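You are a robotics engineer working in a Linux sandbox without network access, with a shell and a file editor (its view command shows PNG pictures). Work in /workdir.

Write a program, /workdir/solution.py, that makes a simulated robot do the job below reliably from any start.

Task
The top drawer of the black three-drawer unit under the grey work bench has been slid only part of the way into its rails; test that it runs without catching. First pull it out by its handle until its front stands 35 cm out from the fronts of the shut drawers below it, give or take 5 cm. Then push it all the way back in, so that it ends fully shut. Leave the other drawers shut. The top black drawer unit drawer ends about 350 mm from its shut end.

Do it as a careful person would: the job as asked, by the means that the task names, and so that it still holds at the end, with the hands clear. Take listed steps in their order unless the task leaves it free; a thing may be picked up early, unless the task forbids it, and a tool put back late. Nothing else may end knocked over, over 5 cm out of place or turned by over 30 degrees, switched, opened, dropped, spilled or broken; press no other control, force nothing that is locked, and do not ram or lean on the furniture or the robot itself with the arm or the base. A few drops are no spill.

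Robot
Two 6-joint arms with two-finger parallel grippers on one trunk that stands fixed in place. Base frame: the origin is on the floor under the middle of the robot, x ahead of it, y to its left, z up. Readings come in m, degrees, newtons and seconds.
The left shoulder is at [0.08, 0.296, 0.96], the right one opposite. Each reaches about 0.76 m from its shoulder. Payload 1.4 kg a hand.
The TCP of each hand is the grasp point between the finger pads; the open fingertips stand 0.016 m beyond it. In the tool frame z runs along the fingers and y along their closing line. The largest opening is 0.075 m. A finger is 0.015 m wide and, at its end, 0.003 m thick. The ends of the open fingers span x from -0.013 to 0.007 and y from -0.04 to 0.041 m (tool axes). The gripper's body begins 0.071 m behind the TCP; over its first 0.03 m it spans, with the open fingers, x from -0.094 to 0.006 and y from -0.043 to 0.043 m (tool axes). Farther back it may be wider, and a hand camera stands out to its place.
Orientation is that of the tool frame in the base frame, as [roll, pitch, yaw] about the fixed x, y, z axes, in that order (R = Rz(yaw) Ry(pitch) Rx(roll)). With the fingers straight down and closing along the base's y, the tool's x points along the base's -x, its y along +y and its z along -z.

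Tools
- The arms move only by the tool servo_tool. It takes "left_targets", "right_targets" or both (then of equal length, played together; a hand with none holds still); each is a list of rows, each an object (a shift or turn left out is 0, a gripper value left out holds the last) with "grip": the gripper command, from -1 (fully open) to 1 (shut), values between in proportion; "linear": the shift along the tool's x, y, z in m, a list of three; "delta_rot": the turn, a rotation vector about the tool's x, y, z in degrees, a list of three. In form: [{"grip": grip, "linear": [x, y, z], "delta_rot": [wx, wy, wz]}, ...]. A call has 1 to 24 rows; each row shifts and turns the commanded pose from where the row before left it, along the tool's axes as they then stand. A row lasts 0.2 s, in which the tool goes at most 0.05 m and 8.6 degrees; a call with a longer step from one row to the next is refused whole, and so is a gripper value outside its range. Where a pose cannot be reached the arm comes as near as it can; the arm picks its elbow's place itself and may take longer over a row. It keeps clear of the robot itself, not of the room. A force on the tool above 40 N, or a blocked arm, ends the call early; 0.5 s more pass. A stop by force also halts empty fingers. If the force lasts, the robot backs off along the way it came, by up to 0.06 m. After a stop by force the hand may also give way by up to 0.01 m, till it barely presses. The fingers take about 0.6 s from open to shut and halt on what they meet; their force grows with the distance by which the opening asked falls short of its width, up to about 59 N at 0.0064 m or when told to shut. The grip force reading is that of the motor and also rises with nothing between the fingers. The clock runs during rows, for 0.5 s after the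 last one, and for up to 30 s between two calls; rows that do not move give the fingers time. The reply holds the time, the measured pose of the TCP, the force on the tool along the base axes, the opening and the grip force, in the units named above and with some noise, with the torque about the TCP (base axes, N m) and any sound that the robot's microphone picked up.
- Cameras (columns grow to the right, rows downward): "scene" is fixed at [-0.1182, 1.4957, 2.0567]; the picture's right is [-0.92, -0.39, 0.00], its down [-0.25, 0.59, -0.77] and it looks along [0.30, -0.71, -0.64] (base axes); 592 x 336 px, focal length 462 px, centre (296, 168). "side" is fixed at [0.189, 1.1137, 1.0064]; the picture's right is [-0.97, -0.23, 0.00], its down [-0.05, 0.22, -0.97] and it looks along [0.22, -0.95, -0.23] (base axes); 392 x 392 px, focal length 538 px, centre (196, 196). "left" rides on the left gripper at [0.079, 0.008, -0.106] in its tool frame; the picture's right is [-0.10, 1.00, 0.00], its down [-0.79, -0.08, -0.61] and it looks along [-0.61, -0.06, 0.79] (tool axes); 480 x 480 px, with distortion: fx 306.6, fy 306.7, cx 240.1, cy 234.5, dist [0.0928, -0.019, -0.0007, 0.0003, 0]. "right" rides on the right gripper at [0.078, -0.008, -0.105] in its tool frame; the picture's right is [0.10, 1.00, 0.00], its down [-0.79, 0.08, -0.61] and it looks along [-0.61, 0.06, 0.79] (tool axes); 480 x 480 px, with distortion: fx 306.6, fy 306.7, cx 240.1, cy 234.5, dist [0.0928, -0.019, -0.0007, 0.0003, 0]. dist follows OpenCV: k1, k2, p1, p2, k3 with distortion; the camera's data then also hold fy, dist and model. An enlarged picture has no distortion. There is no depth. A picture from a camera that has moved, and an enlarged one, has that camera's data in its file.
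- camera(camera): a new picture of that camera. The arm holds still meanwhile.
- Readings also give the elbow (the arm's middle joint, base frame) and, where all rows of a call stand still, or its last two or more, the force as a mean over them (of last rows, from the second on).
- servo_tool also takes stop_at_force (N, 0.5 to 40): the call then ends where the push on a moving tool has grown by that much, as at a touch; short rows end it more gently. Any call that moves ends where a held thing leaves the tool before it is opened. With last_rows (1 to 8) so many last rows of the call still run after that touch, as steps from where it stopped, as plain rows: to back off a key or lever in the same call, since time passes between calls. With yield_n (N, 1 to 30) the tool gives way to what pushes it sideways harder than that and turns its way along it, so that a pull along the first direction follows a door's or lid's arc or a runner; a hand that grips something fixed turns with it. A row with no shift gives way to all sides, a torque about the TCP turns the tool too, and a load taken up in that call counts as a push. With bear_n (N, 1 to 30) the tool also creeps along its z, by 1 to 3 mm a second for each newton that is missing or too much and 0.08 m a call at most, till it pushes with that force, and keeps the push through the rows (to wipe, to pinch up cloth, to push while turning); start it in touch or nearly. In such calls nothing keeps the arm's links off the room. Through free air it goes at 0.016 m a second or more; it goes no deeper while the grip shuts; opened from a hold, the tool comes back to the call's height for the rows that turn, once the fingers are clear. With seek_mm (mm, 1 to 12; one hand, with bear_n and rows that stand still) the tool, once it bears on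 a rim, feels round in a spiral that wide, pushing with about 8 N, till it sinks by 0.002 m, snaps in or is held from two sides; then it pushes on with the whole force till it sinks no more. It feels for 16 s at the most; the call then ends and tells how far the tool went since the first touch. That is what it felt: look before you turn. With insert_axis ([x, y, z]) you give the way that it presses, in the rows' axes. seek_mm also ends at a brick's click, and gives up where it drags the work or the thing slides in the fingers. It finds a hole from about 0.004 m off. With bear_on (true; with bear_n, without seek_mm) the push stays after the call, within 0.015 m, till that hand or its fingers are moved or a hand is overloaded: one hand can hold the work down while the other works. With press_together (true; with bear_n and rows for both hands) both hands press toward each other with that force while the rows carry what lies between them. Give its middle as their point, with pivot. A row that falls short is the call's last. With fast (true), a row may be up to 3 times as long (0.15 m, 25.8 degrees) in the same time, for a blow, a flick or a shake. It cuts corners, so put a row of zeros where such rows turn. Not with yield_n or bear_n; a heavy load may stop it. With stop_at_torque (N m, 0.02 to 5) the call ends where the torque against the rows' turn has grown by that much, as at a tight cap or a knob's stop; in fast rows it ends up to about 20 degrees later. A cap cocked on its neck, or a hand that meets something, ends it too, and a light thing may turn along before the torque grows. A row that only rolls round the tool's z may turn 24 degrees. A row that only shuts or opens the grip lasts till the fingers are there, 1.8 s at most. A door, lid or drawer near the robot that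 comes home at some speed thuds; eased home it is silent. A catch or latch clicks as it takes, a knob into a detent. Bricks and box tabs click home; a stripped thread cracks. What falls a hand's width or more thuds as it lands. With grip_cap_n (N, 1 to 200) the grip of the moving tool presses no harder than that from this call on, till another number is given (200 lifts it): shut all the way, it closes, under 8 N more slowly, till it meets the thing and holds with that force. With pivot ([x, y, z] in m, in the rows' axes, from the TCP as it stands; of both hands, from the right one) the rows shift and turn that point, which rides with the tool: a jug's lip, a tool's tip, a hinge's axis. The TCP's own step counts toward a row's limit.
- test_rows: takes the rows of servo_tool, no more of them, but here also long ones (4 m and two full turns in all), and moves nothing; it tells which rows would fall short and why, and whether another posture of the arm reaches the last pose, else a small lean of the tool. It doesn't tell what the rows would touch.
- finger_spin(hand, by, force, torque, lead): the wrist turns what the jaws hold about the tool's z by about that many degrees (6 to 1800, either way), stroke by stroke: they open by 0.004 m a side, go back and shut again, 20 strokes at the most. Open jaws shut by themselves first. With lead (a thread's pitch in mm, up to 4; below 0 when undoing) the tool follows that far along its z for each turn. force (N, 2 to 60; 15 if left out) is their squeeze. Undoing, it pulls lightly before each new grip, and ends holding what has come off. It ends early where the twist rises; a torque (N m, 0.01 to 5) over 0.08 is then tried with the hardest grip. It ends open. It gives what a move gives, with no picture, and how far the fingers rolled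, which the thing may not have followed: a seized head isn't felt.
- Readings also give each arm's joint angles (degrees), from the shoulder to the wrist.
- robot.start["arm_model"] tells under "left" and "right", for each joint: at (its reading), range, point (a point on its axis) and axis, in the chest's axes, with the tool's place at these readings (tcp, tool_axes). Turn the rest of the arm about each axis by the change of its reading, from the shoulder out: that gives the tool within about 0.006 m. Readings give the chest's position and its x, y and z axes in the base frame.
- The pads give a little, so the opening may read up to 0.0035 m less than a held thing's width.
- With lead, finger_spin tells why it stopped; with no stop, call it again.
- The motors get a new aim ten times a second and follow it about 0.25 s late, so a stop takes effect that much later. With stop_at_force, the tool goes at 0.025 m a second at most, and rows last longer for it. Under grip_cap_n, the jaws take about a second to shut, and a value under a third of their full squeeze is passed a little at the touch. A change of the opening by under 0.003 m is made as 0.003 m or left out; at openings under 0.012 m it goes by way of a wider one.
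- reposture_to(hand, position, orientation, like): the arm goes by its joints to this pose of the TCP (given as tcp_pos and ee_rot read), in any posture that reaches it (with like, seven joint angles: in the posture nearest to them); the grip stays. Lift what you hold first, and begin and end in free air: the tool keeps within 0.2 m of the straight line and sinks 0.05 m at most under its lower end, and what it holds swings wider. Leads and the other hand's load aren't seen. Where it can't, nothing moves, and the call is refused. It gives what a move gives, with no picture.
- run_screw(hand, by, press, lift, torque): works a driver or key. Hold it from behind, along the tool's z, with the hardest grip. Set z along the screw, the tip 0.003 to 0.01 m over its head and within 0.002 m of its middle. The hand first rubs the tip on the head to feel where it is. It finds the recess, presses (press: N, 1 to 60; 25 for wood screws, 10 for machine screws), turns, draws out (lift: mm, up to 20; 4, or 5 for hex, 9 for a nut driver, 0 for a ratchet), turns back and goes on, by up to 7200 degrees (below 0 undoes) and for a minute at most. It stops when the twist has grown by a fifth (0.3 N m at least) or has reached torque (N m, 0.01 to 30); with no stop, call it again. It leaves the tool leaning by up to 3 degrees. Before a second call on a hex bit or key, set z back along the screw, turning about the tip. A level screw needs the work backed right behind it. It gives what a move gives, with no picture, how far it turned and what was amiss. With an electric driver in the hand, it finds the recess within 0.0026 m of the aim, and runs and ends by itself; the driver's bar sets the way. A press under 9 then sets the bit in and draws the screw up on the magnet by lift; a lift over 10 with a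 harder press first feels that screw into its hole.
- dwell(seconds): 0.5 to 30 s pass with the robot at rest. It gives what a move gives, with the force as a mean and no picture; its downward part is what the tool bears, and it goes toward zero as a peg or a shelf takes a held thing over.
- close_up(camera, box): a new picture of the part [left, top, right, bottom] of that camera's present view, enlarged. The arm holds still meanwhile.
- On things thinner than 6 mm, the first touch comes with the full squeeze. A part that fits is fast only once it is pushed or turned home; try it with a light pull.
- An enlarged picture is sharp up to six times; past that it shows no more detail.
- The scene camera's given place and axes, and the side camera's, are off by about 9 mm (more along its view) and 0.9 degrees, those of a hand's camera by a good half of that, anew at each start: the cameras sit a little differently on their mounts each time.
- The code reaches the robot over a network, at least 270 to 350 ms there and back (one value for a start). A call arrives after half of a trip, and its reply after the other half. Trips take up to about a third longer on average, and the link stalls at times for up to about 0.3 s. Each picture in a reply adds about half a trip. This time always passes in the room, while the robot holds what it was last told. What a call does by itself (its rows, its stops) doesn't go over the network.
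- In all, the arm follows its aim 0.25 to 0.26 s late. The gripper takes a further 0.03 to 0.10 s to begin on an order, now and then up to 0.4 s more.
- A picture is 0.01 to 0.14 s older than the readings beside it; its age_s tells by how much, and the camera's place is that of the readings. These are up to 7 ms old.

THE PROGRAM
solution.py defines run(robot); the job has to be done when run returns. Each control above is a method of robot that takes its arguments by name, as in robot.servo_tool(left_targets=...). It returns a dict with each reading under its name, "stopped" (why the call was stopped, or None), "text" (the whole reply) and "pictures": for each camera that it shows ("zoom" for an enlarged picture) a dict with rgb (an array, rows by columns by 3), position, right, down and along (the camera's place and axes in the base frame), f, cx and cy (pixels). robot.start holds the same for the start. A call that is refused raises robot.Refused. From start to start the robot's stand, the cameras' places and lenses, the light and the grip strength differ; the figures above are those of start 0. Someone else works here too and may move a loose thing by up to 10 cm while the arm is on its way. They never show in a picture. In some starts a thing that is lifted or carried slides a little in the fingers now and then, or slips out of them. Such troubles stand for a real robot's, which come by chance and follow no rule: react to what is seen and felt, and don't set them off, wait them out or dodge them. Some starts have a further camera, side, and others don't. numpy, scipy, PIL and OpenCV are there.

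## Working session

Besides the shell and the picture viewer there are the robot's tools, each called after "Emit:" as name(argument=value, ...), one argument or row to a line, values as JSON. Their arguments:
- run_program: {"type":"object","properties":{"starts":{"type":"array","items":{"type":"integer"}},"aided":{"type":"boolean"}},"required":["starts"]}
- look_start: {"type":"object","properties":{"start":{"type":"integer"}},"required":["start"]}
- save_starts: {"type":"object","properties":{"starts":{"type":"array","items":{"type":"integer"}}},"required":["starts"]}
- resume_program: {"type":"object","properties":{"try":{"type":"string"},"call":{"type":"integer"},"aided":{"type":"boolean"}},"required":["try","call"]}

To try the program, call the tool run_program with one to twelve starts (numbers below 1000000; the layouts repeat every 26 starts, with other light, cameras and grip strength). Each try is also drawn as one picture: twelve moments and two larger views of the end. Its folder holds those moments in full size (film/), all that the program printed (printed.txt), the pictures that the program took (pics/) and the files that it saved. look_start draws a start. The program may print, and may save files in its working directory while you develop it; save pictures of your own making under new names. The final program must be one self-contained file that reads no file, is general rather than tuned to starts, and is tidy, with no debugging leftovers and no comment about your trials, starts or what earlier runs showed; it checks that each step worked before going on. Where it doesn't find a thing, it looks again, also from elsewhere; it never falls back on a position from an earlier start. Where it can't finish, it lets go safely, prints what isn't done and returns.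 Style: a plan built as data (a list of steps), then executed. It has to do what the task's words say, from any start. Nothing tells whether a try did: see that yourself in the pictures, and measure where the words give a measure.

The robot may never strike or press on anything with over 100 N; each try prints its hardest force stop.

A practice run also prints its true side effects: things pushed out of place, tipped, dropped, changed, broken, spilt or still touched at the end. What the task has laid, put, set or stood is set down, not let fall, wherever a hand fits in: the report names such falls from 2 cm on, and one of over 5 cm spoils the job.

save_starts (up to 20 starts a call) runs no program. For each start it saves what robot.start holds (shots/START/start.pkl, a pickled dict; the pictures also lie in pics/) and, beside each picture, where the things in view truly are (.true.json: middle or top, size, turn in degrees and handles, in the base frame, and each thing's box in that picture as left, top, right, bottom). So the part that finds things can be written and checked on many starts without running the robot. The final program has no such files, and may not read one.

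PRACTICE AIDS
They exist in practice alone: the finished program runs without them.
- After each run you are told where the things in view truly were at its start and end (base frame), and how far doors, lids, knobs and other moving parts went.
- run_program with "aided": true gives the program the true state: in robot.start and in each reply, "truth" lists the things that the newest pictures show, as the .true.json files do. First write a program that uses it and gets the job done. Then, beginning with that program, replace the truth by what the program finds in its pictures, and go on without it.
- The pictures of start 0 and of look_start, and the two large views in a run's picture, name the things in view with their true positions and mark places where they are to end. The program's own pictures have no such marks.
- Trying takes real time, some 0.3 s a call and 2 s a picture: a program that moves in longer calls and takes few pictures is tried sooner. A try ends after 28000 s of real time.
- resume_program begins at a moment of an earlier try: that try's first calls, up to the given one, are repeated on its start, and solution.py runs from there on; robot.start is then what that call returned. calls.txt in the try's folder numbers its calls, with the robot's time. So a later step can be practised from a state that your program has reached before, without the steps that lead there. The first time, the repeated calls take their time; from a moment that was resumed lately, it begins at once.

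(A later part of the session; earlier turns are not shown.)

Emit:
run_program(
  starts=[2000,2001,2002,2003,2004,2005,2006,2007,2008,2009,2010,2011],
)

```text
start 2000: the program ran to its end; ended at 92 s after 66 calls; force stops 0; side effects: none; picture: runs/022_start2000/film.png
truly, at the start (base frame, m): top black drawer unit drawer middle [0.614, -0.03, 0.571], slid to 0.2 (shut 0.0, open 0.485); masking tape middle [0.578, -0.08, 0.565], turned -90.0 degrees
truly, at the end (base frame, m): top black drawer unit drawer middle [0.814, -0.03, 0.571], slid to 0.0 (shut 0.0, open 0.485)
truly, parts that move: top black drawer unit drawer slides from 0 (shut) to 485 (open) mm: 200 at the start, -0 to 334.4 on the way, 0 at the end; middle black drawer unit drawer slides from 0 (shut) to 485 (open) mm: 0 at the start, 0 to 0 on the way, 0 at the end
The top drawer stands 20.1 cm out.
Pulled out to 33.6 cm.
The top handle is in line with the lower ones to 4 mm.
The drawer ran 33.7 cm to its stop; it took about 9 N at most.
Done: the top drawer ran out and back in, and is shut.

start 2001: the program ran to its end; ended at 98 s after 66 calls; force stops 0; side effects: none; picture: runs/022_start2001/film.png
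truly, at the start (base frame, m): top black drawer unit drawer middle [0.714, -0.03, 0.571], slid to 0.2 (shut 0.0, open 0.485); masking tape middle [0.678, -0.08, 0.565], turned -90.0 degrees
truly, at the end (base frame, m): top black drawer unit drawer middle [0.914, -0.03, 0.571], slid to 0.0004 (shut 0.0, open 0.485)
truly, parts that move: top black drawer unit drawer slides from 0 (shut) to 485 (open) mm: 200 at the start, -0 to 359.6 on the way, 0.4 at the end; middle black drawer unit drawer slides from 0 (shut) to 485 (open) mm: 0 at the start, 0 to 0 on the way, 0 at the end
The top drawer stands 19.0 cm out.
Pulled out to 35.2 cm.
The top handle is in line with the lower ones to 3 mm.
The drawer ran 37.5 cm to its stop; it took about 9 N at most.
Done: the top drawer ran out and back in, and is shut.

start 2002: the program ran to its end; ended at 79 s after 54 calls; force stops 0; side effects: none; picture: runs/022_start2002/film.png
truly, at the start (base frame, m): top black drawer unit drawer middle [0.714, 0.02, 0.571], slid to 0.2 (shut 0.0, open 0.485); masking tape middle [0.678, -0.03, 0.565], turned -90.0 degrees
truly, at the end (base frame, m): top black drawer unit drawer middle [0.914, 0.02, 0.571], slid to 0.0001 (shut 0.0, open 0.485)
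truly, parts that move: top black drawer unit drawer slides from 0 (shut) to 485 (open) mm: 200 at the start, -0 to 329.8 on the way, 0.1 at the end; middle black drawer unit drawer slides from 0 (shut) to 485 (open) mm: 0 at the start, 0 to 0 on the way, 0 at the end
The top drawer stands 21.7 cm out.
Pulled out to 34.9 cm.
The top handle is in line with the lower ones to 7 mm.
The drawer ran 33.2 cm to its stop; it took about 9 N at most.
Done: the top drawer ran out and back in, and is shut.

start 2003: the program ran to its end; ended at 85 s after 58 calls; force stops 0; side effects: none; picture: runs/022_start2003/film.png
truly, at the start (base frame, m): top black drawer unit drawer middle [0.614, -0.03, 0.571], slid to 0.2 (shut 0.0, open 0.485); masking tape middle [0.578, -0.08, 0.565], turned -90.0 degrees
truly, at the end (base frame, m): top black drawer unit drawer middle [0.814, -0.03, 0.571], slid to 0.0 (shut 0.0, open 0.485)
truly, parts that move: top black drawer unit drawer slides from 0 (shut) to 485 (open) mm: 200 at the start, -0 to 337.1 on the way, 0 at the end; middle black drawer unit drawer slides from 0 (shut) to 485 (open) mm: 0 at the start, 0 to 0 on the way, 0 at the end
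The top drawer stands 20.0 cm out.
Pulled out to 33.8 cm.
The top handle is in line with the lower ones to 0 mm.
The drawer ran 34.1 cm to its stop; it took about 8 N at most.
Done: the top drawer ran out and back in, and is shut.

start 2004: the program ran to its end; ended at 95 s after 65 calls; force stops 0; side effects: none; picture: runs/022_start2004/film.png
truly, at the start (base frame, m): top black drawer unit drawer middle [0.614, -0.03, 0.571], slid to 0.2 (shut 0.0, open 0.485); masking tape middle [0.578, -0.08, 0.565], turned -90.0 degrees
truly, at the end (base frame, m): top black drawer unit drawer middle [0.814, -0.03, 0.571], slid to -0.0 (shut 0.0, open 0.485)
truly, parts that move: top black drawer unit drawer slides from 0 (shut) to 485 (open) mm: 200 at the start, -0 to 341.8 on the way, -0 at the end; middle black drawer unit drawer slides from 0 (shut) to 485 (open) mm: 0 at the start, 0 to 0 on the way, 0 at the end
The top drawer stands 20.0 cm out.
Pulled out to 34.3 cm.
The top handle is in line with the lower ones to 3 mm.
The drawer ran 34.6 cm to its stop; it took about 7 N at most.
Done: the top drawer ran out and back in, and is shut.

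start 2005: the program ran to its end; ended at 88 s after 58 calls; force stops 0; side effects: none; picture: runs/022_start2005/film.png
truly, at the start (base frame, m): top black drawer unit drawer middle [0.714, 0.02, 0.571], slid to 0.2 (shut 0.0, open 0.485); masking tape middle [0.678, -0.03, 0.565], turned -90.0 degrees
truly, at the end (base frame, m): top black drawer unit drawer middle [0.914, 0.02, 0.571], slid to 0.0002 (shut 0.0, open 0.485)
truly, parts that move: top black drawer unit drawer slides from 0 (shut) to 485 (open) mm: 200 at the start, -0 to 336.7 on the way, 0.2 at the end; middle black drawer unit drawer slides from 0 (shut) to 485 (open) mm: 0 at the start, 0 to 0 on the way, 0 at the end
The top drawer stands 20.6 cm out.
Pulled out to 34.5 cm.
The top handle is in line with the lower ones to 4 mm.
The drawer ran 34.8 cm to its stop; it took about 7 N at most.
Done: the top drawer ran out and back in, and is shut.

start 2006: the program ran to its end; ended at 102 s after 67 calls; force stops 0; side effects: none; picture: runs/022_start2006/film.png
truly, at the start (base frame, m): top black drawer unit drawer middle [0.664, 0.02, 0.571], slid to 0.2 (shut 0.0, open 0.485); masking tape middle [0.628, -0.03, 0.565], turned -90.0 degrees
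truly, at the end (base frame, m): top black drawer unit drawer middle [0.864, 0.02, 0.571], slid to 0.0001 (shut 0.0, open 0.485)
truly, parts that move: top black drawer unit drawer slides from 0 (shut) to 485 (open) mm: 200 at the start, -0 to 350.5 on the way, 0.1 at the end; middle black drawer unit drawer slides from 0 (shut) to 485 (open) mm: 0 at the start, 0 to 0 on the way, 0 at the end
The top drawer stands 19.3 cm out.
Pulled out to 34.5 cm.
The top handle is in line with the lower ones to 2 mm.
The drawer ran 35.8 cm to its stop; it took about 8 N at most.
Done: the top drawer ran out and back in, and is shut.

start 2007: the program ran to its end; ended at 87 s after 60 calls; force stops 0; side effects: none; picture: runs/022_start2007/film.png
truly, at the start (base frame, m): top black drawer unit drawer middle [0.614, -0.03, 0.571], slid to 0.2 (shut 0.0, open 0.485); masking tape middle [0.578, -0.08, 0.565], turned -90.0 degrees
truly, at the end (base frame, m): top black drawer unit drawer middle [0.814, -0.03, 0.571], slid to -0.0 (shut 0.0, open 0.485)
truly, parts that move: top black drawer unit drawer slides from 0 (shut) to 485 (open) mm: 200 at the start, -0 to 329.7 on the way, -0 at the end; middle black drawer unit drawer slides from 0 (shut) to 485 (open) mm: 0 at the start, 0 to 0 on the way, 0 at the end
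The top drawer stands 20.7 cm out.
Pulled out to 34.0 cm.
The top handle is in line with the lower ones to 3 mm.
The drawer ran 34.4 cm to its stop; it took about 9 N at most.
Done: the top drawer ran out and back in, and is shut.

start 2008: the program ran to its end; ended at 88 s after 62 calls; force stops 0; side effects: none; picture: runs/022_start2008/film.png
truly, at the start (base frame, m): top black drawer unit drawer middle [0.714, 0.02, 0.571], slid to 0.2 (shut 0.0, open 0.485); masking tape middle [0.678, -0.03, 0.565], turned -90.0 degrees
truly, at the end (base frame, m): top black drawer unit drawer middle [0.914, 0.02, 0.571], slid to 0.0001 (shut 0.0, open 0.485)
truly, parts that move: top black drawer unit drawer slides from 0 (shut) to 485 (open) mm: 200 at the start, -0 to 365.2 on the way, 0.1 at the end; middle black drawer unit drawer slides from 0 (shut) to 485 (open) mm: 0 at the start, 0 to 0 on the way, 0 at the end
The top drawer stands 18.8 cm out.
Pulled out to 35.2 cm.
The top handle is in line with the lower ones to 2 mm.
The drawer ran 37.0 cm to its stop; it took about 8 N at most.
Done: the top drawer ran out and back in, and is shut.

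start 2009: the program ran to its end; ended at 99 s after 70 calls; force stops 0; side effects: none; picture: runs/022_start2009/film.png
truly, at the start (base frame, m): top black drawer unit drawer middle [0.664, 0.02, 0.571], slid to 0.2 (shut 0.0, open 0.485); masking tape middle [0.628, -0.03, 0.565], turned -90.0 degrees
truly, at the end (base frame, m): top black drawer unit drawer middle [0.864, 0.02, 0.571], slid to 0.0 (shut 0.0, open 0.485)
truly, parts that move: top black drawer unit drawer slides from 0 (shut) to 485 (open) mm: 200 at the start, -0 to 346.1 on the way, 0 at the end; middle black drawer unit drawer slides from 0 (shut) to 485 (open) mm: 0 at the start, 0 to 0 on the way, 0 at the end
The top drawer stands 19.6 cm out.
Pulled out to 34.5 cm.
The top handle is in line with the lower ones to 3 mm.
The drawer ran 35.4 cm to its stop; it took about 8 N at most.
Done: the top drawer ran out and back in, and is shut.

start 2010: the program ran to its end; ended at 87 s after 60 calls; force stops 0; side effects: none; picture: runs/022_start2010/film.png
truly, at the start (base frame, m): top black drawer unit drawer middle [0.614, -0.03, 0.571], slid to 0.2 (shut 0.0, open 0.485); masking tape middle [0.578, -0.08, 0.565], turned -90.0 degrees
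truly, at the end (base frame, m): top black drawer unit drawer middle [0.814, -0.03, 0.571], slid to -0.0 (shut 0.0, open 0.485)
truly, parts that move: top black drawer unit drawer slides from 0 (shut) to 485 (open) mm: 200 at the start, -0 to 336.5 on the way, -0 at the end; middle black drawer unit drawer slides from 0 (shut) to 485 (open) mm: 0 at the start, 0 to 0 on the way, 0 at the end
The top drawer stands 19.9 cm out.
Pulled out to 33.5 cm.
The top handle is in line with the lower ones to 1 mm.
The drawer ran 33.7 cm to its stop; it took about 9 N at most.
Done: the top drawer ran out and back in, and is shut.

start 2011: the program ran to its end; ended at 94 s after 64 calls; force stops 0; side effects: none; picture: runs/022_start2011/film.png
truly, at the start (base frame, m): top black drawer unit drawer middle [0.714, 0.02, 0.571], slid to 0.2 (shut 0.0, open 0.485); masking tape middle [0.678, -0.03, 0.565], turned -90.0 degrees
truly, at the end (base frame, m): top black drawer unit drawer middle [0.914, 0.02, 0.571], slid to 0.0002 (shut 0.0, open 0.485)
truly, parts that move: top black drawer unit drawer slides from 0 (shut) to 485 (open) mm: 200 at the start, -0 to 348.4 on the way, 0.2 at the end; middle black drawer unit drawer slides from 0 (shut) to 485 (open) mm: 0 at the start, 0 to 0 on the way, 0 at the end
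The top drawer stands 19.7 cm out.
Pulled out to 34.9 cm.
The top handle is in line with the lower ones to 3 mm.
The drawer ran 36.2 cm to its stop; it took about 11 N at most.
Done: the top drawer ran out and back in, and is shut.
```

Emit:
run_program(
  starts=[2012,2013,2014,2015,2016,2017,2018,2019,2020,2021,2022,2023],
)

```text
start 2012: the program ran to its end; ended at 92 s after 66 calls; force stops 0; side effects: none; picture: runs/023_start2012/film.png
truly, at the start (base frame, m): top black drawer unit drawer middle [0.614, -0.03, 0.571], slid to 0.2 (shut 0.0, open 0.485); masking tape middle [0.578, -0.08, 0.565], turned -90.0 degrees
truly, at the end (base frame, m): top black drawer unit drawer middle [0.814, -0.03, 0.571], slid to 0.0001 (shut 0.0, open 0.485)
truly, parts that move: top black drawer unit drawer slides from 0 (shut) to 485 (open) mm: 200 at the start, -0 to 338.1 on the way, 0.1 at the end; middle black drawer unit drawer slides from 0 (shut) to 485 (open) mm: 0 at the start, 0 to 0 on the way, 0 at the end
The top drawer stands 19.4 cm out.
Pulled out to 33.5 cm.
The top handle is in line with the lower ones to 6 mm.
The drawer ran 34.8 cm to its stop; it took about 7 N at most.
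Done: the top drawer ran out and back in, and is shut.

start 2013: the program ran to its end; ended at 99 s after 74 calls; force stops 0; side effects: none; picture: runs/023_start2013/film.png
truly, at the start (base frame, m): top black drawer unit drawer middle [0.614, -0.03, 0.571], slid to 0.2 (shut 0.0, open 0.485); masking tape middle [0.578, -0.08, 0.565], turned -90.0 degrees
truly, at the end (base frame, m): top black drawer unit drawer middle [0.814, -0.03, 0.571], slid to -0.0 (shut 0.0, open 0.485)
truly, parts that move: top black drawer unit drawer slides from 0 (shut) to 485 (open) mm: 200 at the start, -0 to 345 on the way, -0 at the end; middle black drawer unit drawer slides from 0 (shut) to 485 (open) mm: 0 at the start, 0 to 0 on the way, 0 at the end
The top drawer stands 19.1 cm out.
Pulled out to 33.5 cm.
The top handle is in line with the lower ones to 5 mm.
The drawer ran 34.9 cm to its stop; it took about 9 N at most.
Done: the top drawer ran out and back in, and is shut.

start 2014: the program ran to its end; ended at 88 s after 58 calls; force stops 0; side effects: none; picture: runs/023_start2014/film.png
truly, at the start (base frame, m): top black drawer unit drawer middle [0.714, 0.07, 0.571], slid to 0.2 (shut 0.0, open 0.485); masking tape middle [0.678, 0.02, 0.565], turned -90.0 degrees
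truly, at the end (base frame, m): top black drawer unit drawer middle [0.914, 0.07, 0.571], slid to 0.0002 (shut 0.0, open 0.485)
truly, parts that move: top black drawer unit drawer slides from 0 (shut) to 485 (open) mm: 200 at the start, -0 to 331.4 on the way, 0.2 at the end; middle black drawer unit drawer slides from 0 (shut) to 485 (open) mm: 0 at the start, 0 to 0 on the way, 0 at the end
The top drawer stands 21.2 cm out.
Pulled out to 34.8 cm.
The top handle is in line with the lower ones to 2 mm.
The drawer ran 33.4 cm to its stop; it took about 8 N at most.
Done: the top drawer ran out and back in, and is shut.

start 2015: the program ran to its end; ended at 92 s after 64 calls; force stops 0; side effects: none; picture: runs/023_start2015/film.png
truly, at the start (base frame, m): top black drawer unit drawer middle [0.714, -0.03, 0.571], slid to 0.2 (shut 0.0, open 0.485); masking tape middle [0.678, -0.08, 0.565], turned -90.0 degrees
truly, at the end (base frame, m): top black drawer unit drawer middle [0.914, -0.03, 0.571], slid to 0.0001 (shut 0.0, open 0.485)
truly, parts that move: top black drawer unit drawer slides from 0 (shut) to 485 (open) mm: 200 at the start, -0 to 332.3 on the way, 0.1 at the end; middle black drawer unit drawer slides from 0 (shut) to 485 (open) mm: 0 at the start, 0 to 0 on the way, 0 at the end
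The top drawer stands 21.1 cm out.
Pulled out to 34.8 cm.
The top handle is in line with the lower ones to 1 mm.
The drawer ran 34.2 cm to its stop; it took about 8 N at most.
Done: the top drawer ran out and back in, and is shut.

start 2016: the program ran to its end; ended at 82 s after 58 calls; force stops 0; side effects: none; picture: runs/023_start2016/film.png
truly, at the start (base frame, m): top black drawer unit drawer middle [0.664, 0.02, 0.571], slid to 0.2 (shut 0.0, open 0.485); masking tape middle [0.628, -0.03, 0.565], turned -90.0 degrees
truly, at the end (base frame, m): top black drawer unit drawer middle [0.864, 0.02, 0.571], slid to 0.0001 (shut 0.0, open 0.485)
truly, parts that move: top black drawer unit drawer slides from 0 (shut) to 485 (open) mm: 200 at the start, 0 to 330.7 on the way, 0.1 at the end; middle black drawer unit drawer slides from 0 (shut) to 485 (open) mm: 0 at the start, 0 to 0 on the way, 0 at the end
The top drawer stands 21.1 cm out.
Pulled out to 34.7 cm.
The top handle is in line with the lower ones to 4 mm.
The drawer ran 33.7 cm to its stop; it took about 7 N at most.
Done: the top drawer ran out and back in, and is shut.

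start 2017: the program ran to its end; ended at 93 s after 64 calls; force stops 0; side effects: none; picture: runs/023_start2017/film.png
truly, at the start (base frame, m): top black drawer unit drawer middle [0.614, -0.03, 0.571], slid to 0.2 (shut 0.0, open 0.485); masking tape middle [0.578, -0.08, 0.565], turned -90.0 degrees
truly, at the end (base frame, m): top black drawer unit drawer middle [0.814, -0.03, 0.571], slid to 0.0 (shut 0.0, open 0.485)
truly, parts that move: top black drawer unit drawer slides from 0 (shut) to 485 (open) mm: 200 at the start, -0 to 336.9 on the way, 0 at the end; middle black drawer unit drawer slides from 0 (shut) to 485 (open) mm: 0 at the start, 0 to 0 on the way, 0 at the end
The top drawer stands 19.5 cm out.
Pulled out to 33.2 cm.
The top handle is in line with the lower ones to 0 mm.
The drawer ran 34.2 cm to its stop; it took about 11 N at most.
Done: the top drawer ran out and back in, and is shut.

start 2018: the program ran to its end; ended at 87 s after 60 calls; force stops 0; side effects: none; picture: runs/023_start2018/film.png
truly, at the start (base frame, m): top black drawer unit drawer middle [0.664, 0.02, 0.571], slid to 0.2 (shut 0.0, open 0.485); masking tape middle [0.628, -0.03, 0.565], turned -90.0 degrees
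truly, at the end (base frame, m): top black drawer unit drawer middle [0.864, 0.02, 0.571], slid to 0.0 (shut 0.0, open 0.485)
truly, parts that move: top black drawer unit drawer slides from 0 (shut) to 485 (open) mm: 200 at the start, -0 to 337.3 on the way, 0 at the end; middle black drawer unit drawer slides from 0 (shut) to 485 (open) mm: 0 at the start, 0 to 0 on the way, 0 at the end
The top drawer stands 20.7 cm out.
Pulled out to 34.8 cm.
The top handle is in line with the lower ones to 4 mm.
The drawer ran 33.5 cm to its stop; it took about 9 N at most.
Done: the top drawer ran out and back in, and is shut.

start 2019: the program ran to its end; ended at 92 s after 62 calls; force stops 0; side effects: none; picture: runs/023_start2019/film.png
truly, at the start (base frame, m): top black drawer unit drawer middle [0.714, -0.03, 0.571], slid to 0.2 (shut 0.0, open 0.485); masking tape middle [0.678, -0.08, 0.565], turned -90.0 degrees
truly, at the end (base frame, m): top black drawer unit drawer middle [0.914, -0.03, 0.571], slid to 0.0001 (shut 0.0, open 0.485)
truly, parts that move: top black drawer unit drawer slides from 0 (shut) to 485 (open) mm: 200 at the start, -0 to 345.8 on the way, 0.1 at the end; middle black drawer unit drawer slides from 0 (shut) to 485 (open) mm: 0 at the start, 0 to 0 on the way, 0 at the end
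The top drawer stands 19.7 cm out.
Pulled out to 34.8 cm.
The top handle is in line with the lower ones to 3 mm.
The drawer ran 36.4 cm to its stop; it took about 9 N at most.
Done: the top drawer ran out and back in, and is shut.

start 2020: the program ran to its end; ended at 87 s after 60 calls; force stops 0; side effects: none; picture: runs/023_start2020/film.png
truly, at the start (base frame, m): top black drawer unit drawer middle [0.714, -0.03, 0.571], slid to 0.2 (shut 0.0, open 0.485); masking tape middle [0.678, -0.08, 0.565], turned -90.0 degrees
truly, at the end (base frame, m): top black drawer unit drawer middle [0.914, -0.03, 0.571], slid to 0.0002 (shut 0.0, open 0.485)
truly, parts that move: top black drawer unit drawer slides from 0 (shut) to 485 (open) mm: 200 at the start, -0 to 347.9 on the way, 0.2 at the end; middle black drawer unit drawer slides from 0 (shut) to 485 (open) mm: 0 at the start, 0 to 0 on the way, 0 at the end
The top drawer stands 19.9 cm out.
Pulled out to 34.9 cm.
The top handle is in line with the lower ones to 4 mm.
The drawer ran 35.3 cm to its stop; it took about 10 N at most.
Done: the top drawer ran out and back in, and is shut.

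start 2021: the program ran to its end; ended at 87 s after 60 calls; force stops 0; side effects: none; picture: runs/023_start2021/film.png
truly, at the start (base frame, m): top black drawer unit drawer middle [0.714, -0.03, 0.571], slid to 0.2 (shut 0.0, open 0.485); masking tape middle [0.678, -0.08, 0.565], turned -90.0 degrees
truly, at the end (base frame, m): top black drawer unit drawer middle [0.914, -0.03, 0.571], slid to 0.0001 (shut 0.0, open 0.485)
truly, parts that move: top black drawer unit drawer slides from 0 (shut) to 485 (open) mm: 200 at the start, -0 to 341.7 on the way, 0.1 at the end; middle black drawer unit drawer slides from 0 (shut) to 485 (open) mm: 0 at the start, 0 to 0 on the way, 0 at the end
The top drawer stands 20.3 cm out.
Pulled out to 34.8 cm.
The top handle is in line with the lower ones to 1 mm.
The drawer ran 34.8 cm to its stop; it took about 8 N at most.
Done: the top drawer ran out and back in, and is shut.

start 2022: the program ran to its end; ended at 92 s after 64 calls; force stops 0; side effects: none; picture: runs/023_start2022/film.png
truly, at the start (base frame, m): top black drawer unit drawer middle [0.664, 0.02, 0.571], slid to 0.2 (shut 0.0, open 0.485); masking tape middle [0.628, -0.03, 0.565], turned -90.0 degrees
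truly, at the end (base frame, m): top black drawer unit drawer middle [0.864, 0.02, 0.571], slid to 0.0001 (shut 0.0, open 0.485)
truly, parts that move: top black drawer unit drawer slides from 0 (shut) to 485 (open) mm: 200 at the start, -0 to 345.4 on the way, 0.1 at the end; middle black drawer unit drawer slides from 0 (shut) to 485 (open) mm: 0 at the start, 0 to 0 on the way, 0 at the end
The top drawer stands 20.0 cm out.
Pulled out to 34.7 cm.
The top handle is in line with the lower ones to 3 mm.
The drawer ran 35.7 cm to its stop; it took about 8 N at most.
Done: the top drawer ran out and back in, and is shut.

start 2023: the program ran to its end; ended at 97 s after 72 calls; force stops 0; side effects: none; picture: runs/023_start2023/film.png
truly, at the start (base frame, m): top black drawer unit drawer middle [0.614, -0.03, 0.571], slid to 0.2 (shut 0.0, open 0.485); masking tape middle [0.578, -0.08, 0.565], turned -90.0 degrees
truly, at the end (base frame, m): top black drawer unit drawer middle [0.814, -0.03, 0.571], slid to 0.0 (shut 0.0, open 0.485)
truly, parts that move: top black drawer unit drawer slides from 0 (shut) to 485 (open) mm: 200 at the start, -0 to 344 on the way, 0 at the end; middle black drawer unit drawer slides from 0 (shut) to 485 (open) mm: 0 at the start, 0 to 0 on the way, 0 at the end
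The top drawer stands 18.1 cm out.
Pulled out to 32.7 cm.
The top handle is in line with the lower ones to 6 mm.
The drawer ran 36.2 cm to its stop; it took about 10 N at most.
Done: the top drawer ran out and back in, and is shut.
```

```bash
cd /workdir && cmp solution.py final.py && echo same && python -m py_compile solution.py && wc -l solution.py && ls runs | tail -5 && cat runs/023_start2023/printed.txt | tail -20
```

```text
same
590 solution.py
023_start2019
023_start2020
023_start2021
023_start2022
023_start2023
The top drawer stands 18.1 cm out.
Pulled out to 32.7 cm.
The top handle is in line with the lower ones to 6 mm.
The drawer ran 36.2 cm to its stop; it took about 10 N at most.
Done: the top drawer ran out and back in, and is shut.
```

View /workdir/runs/023_start2023/film.png

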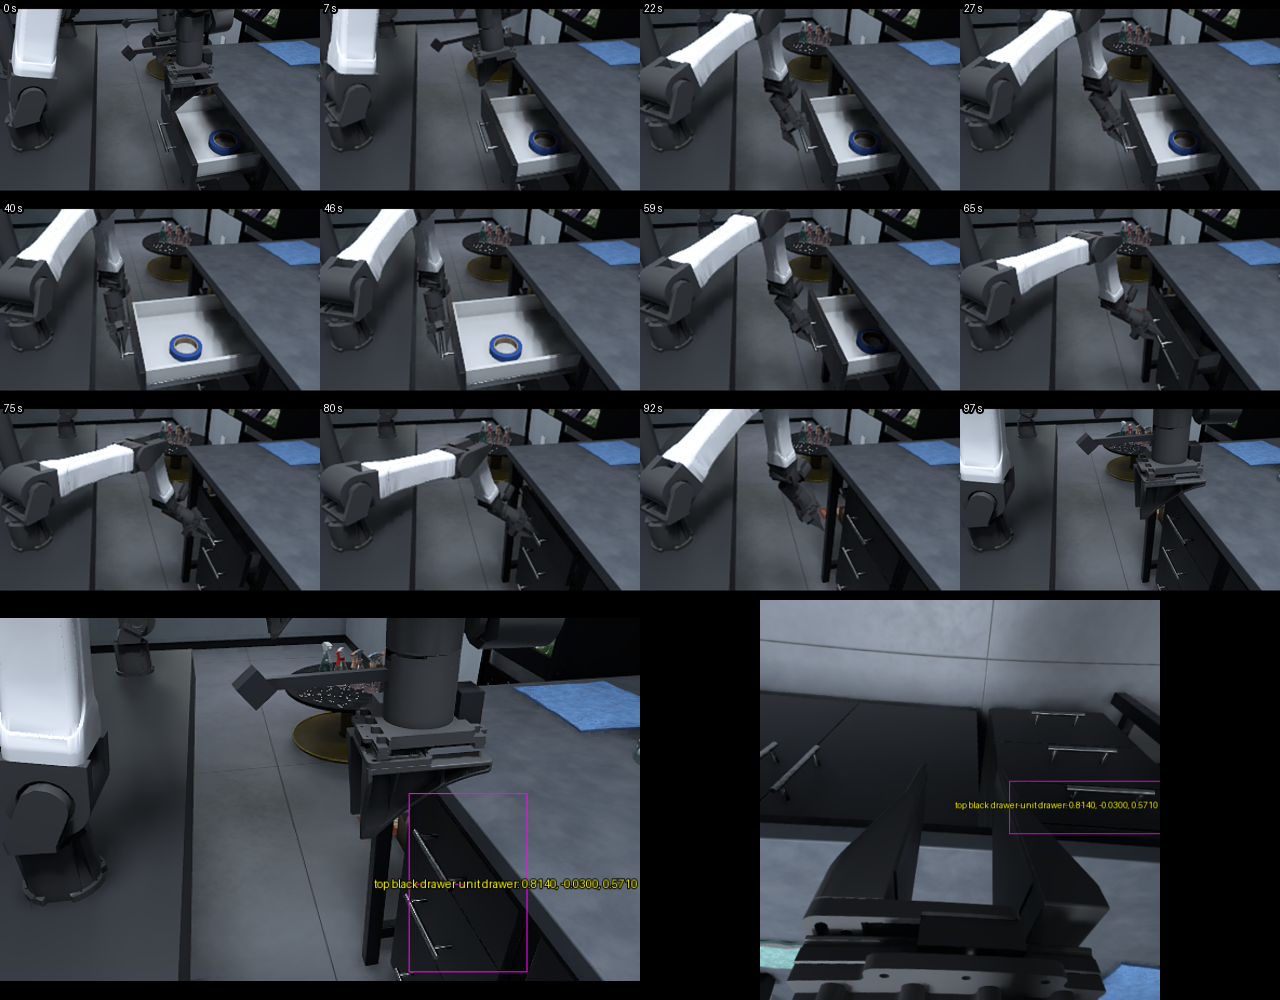

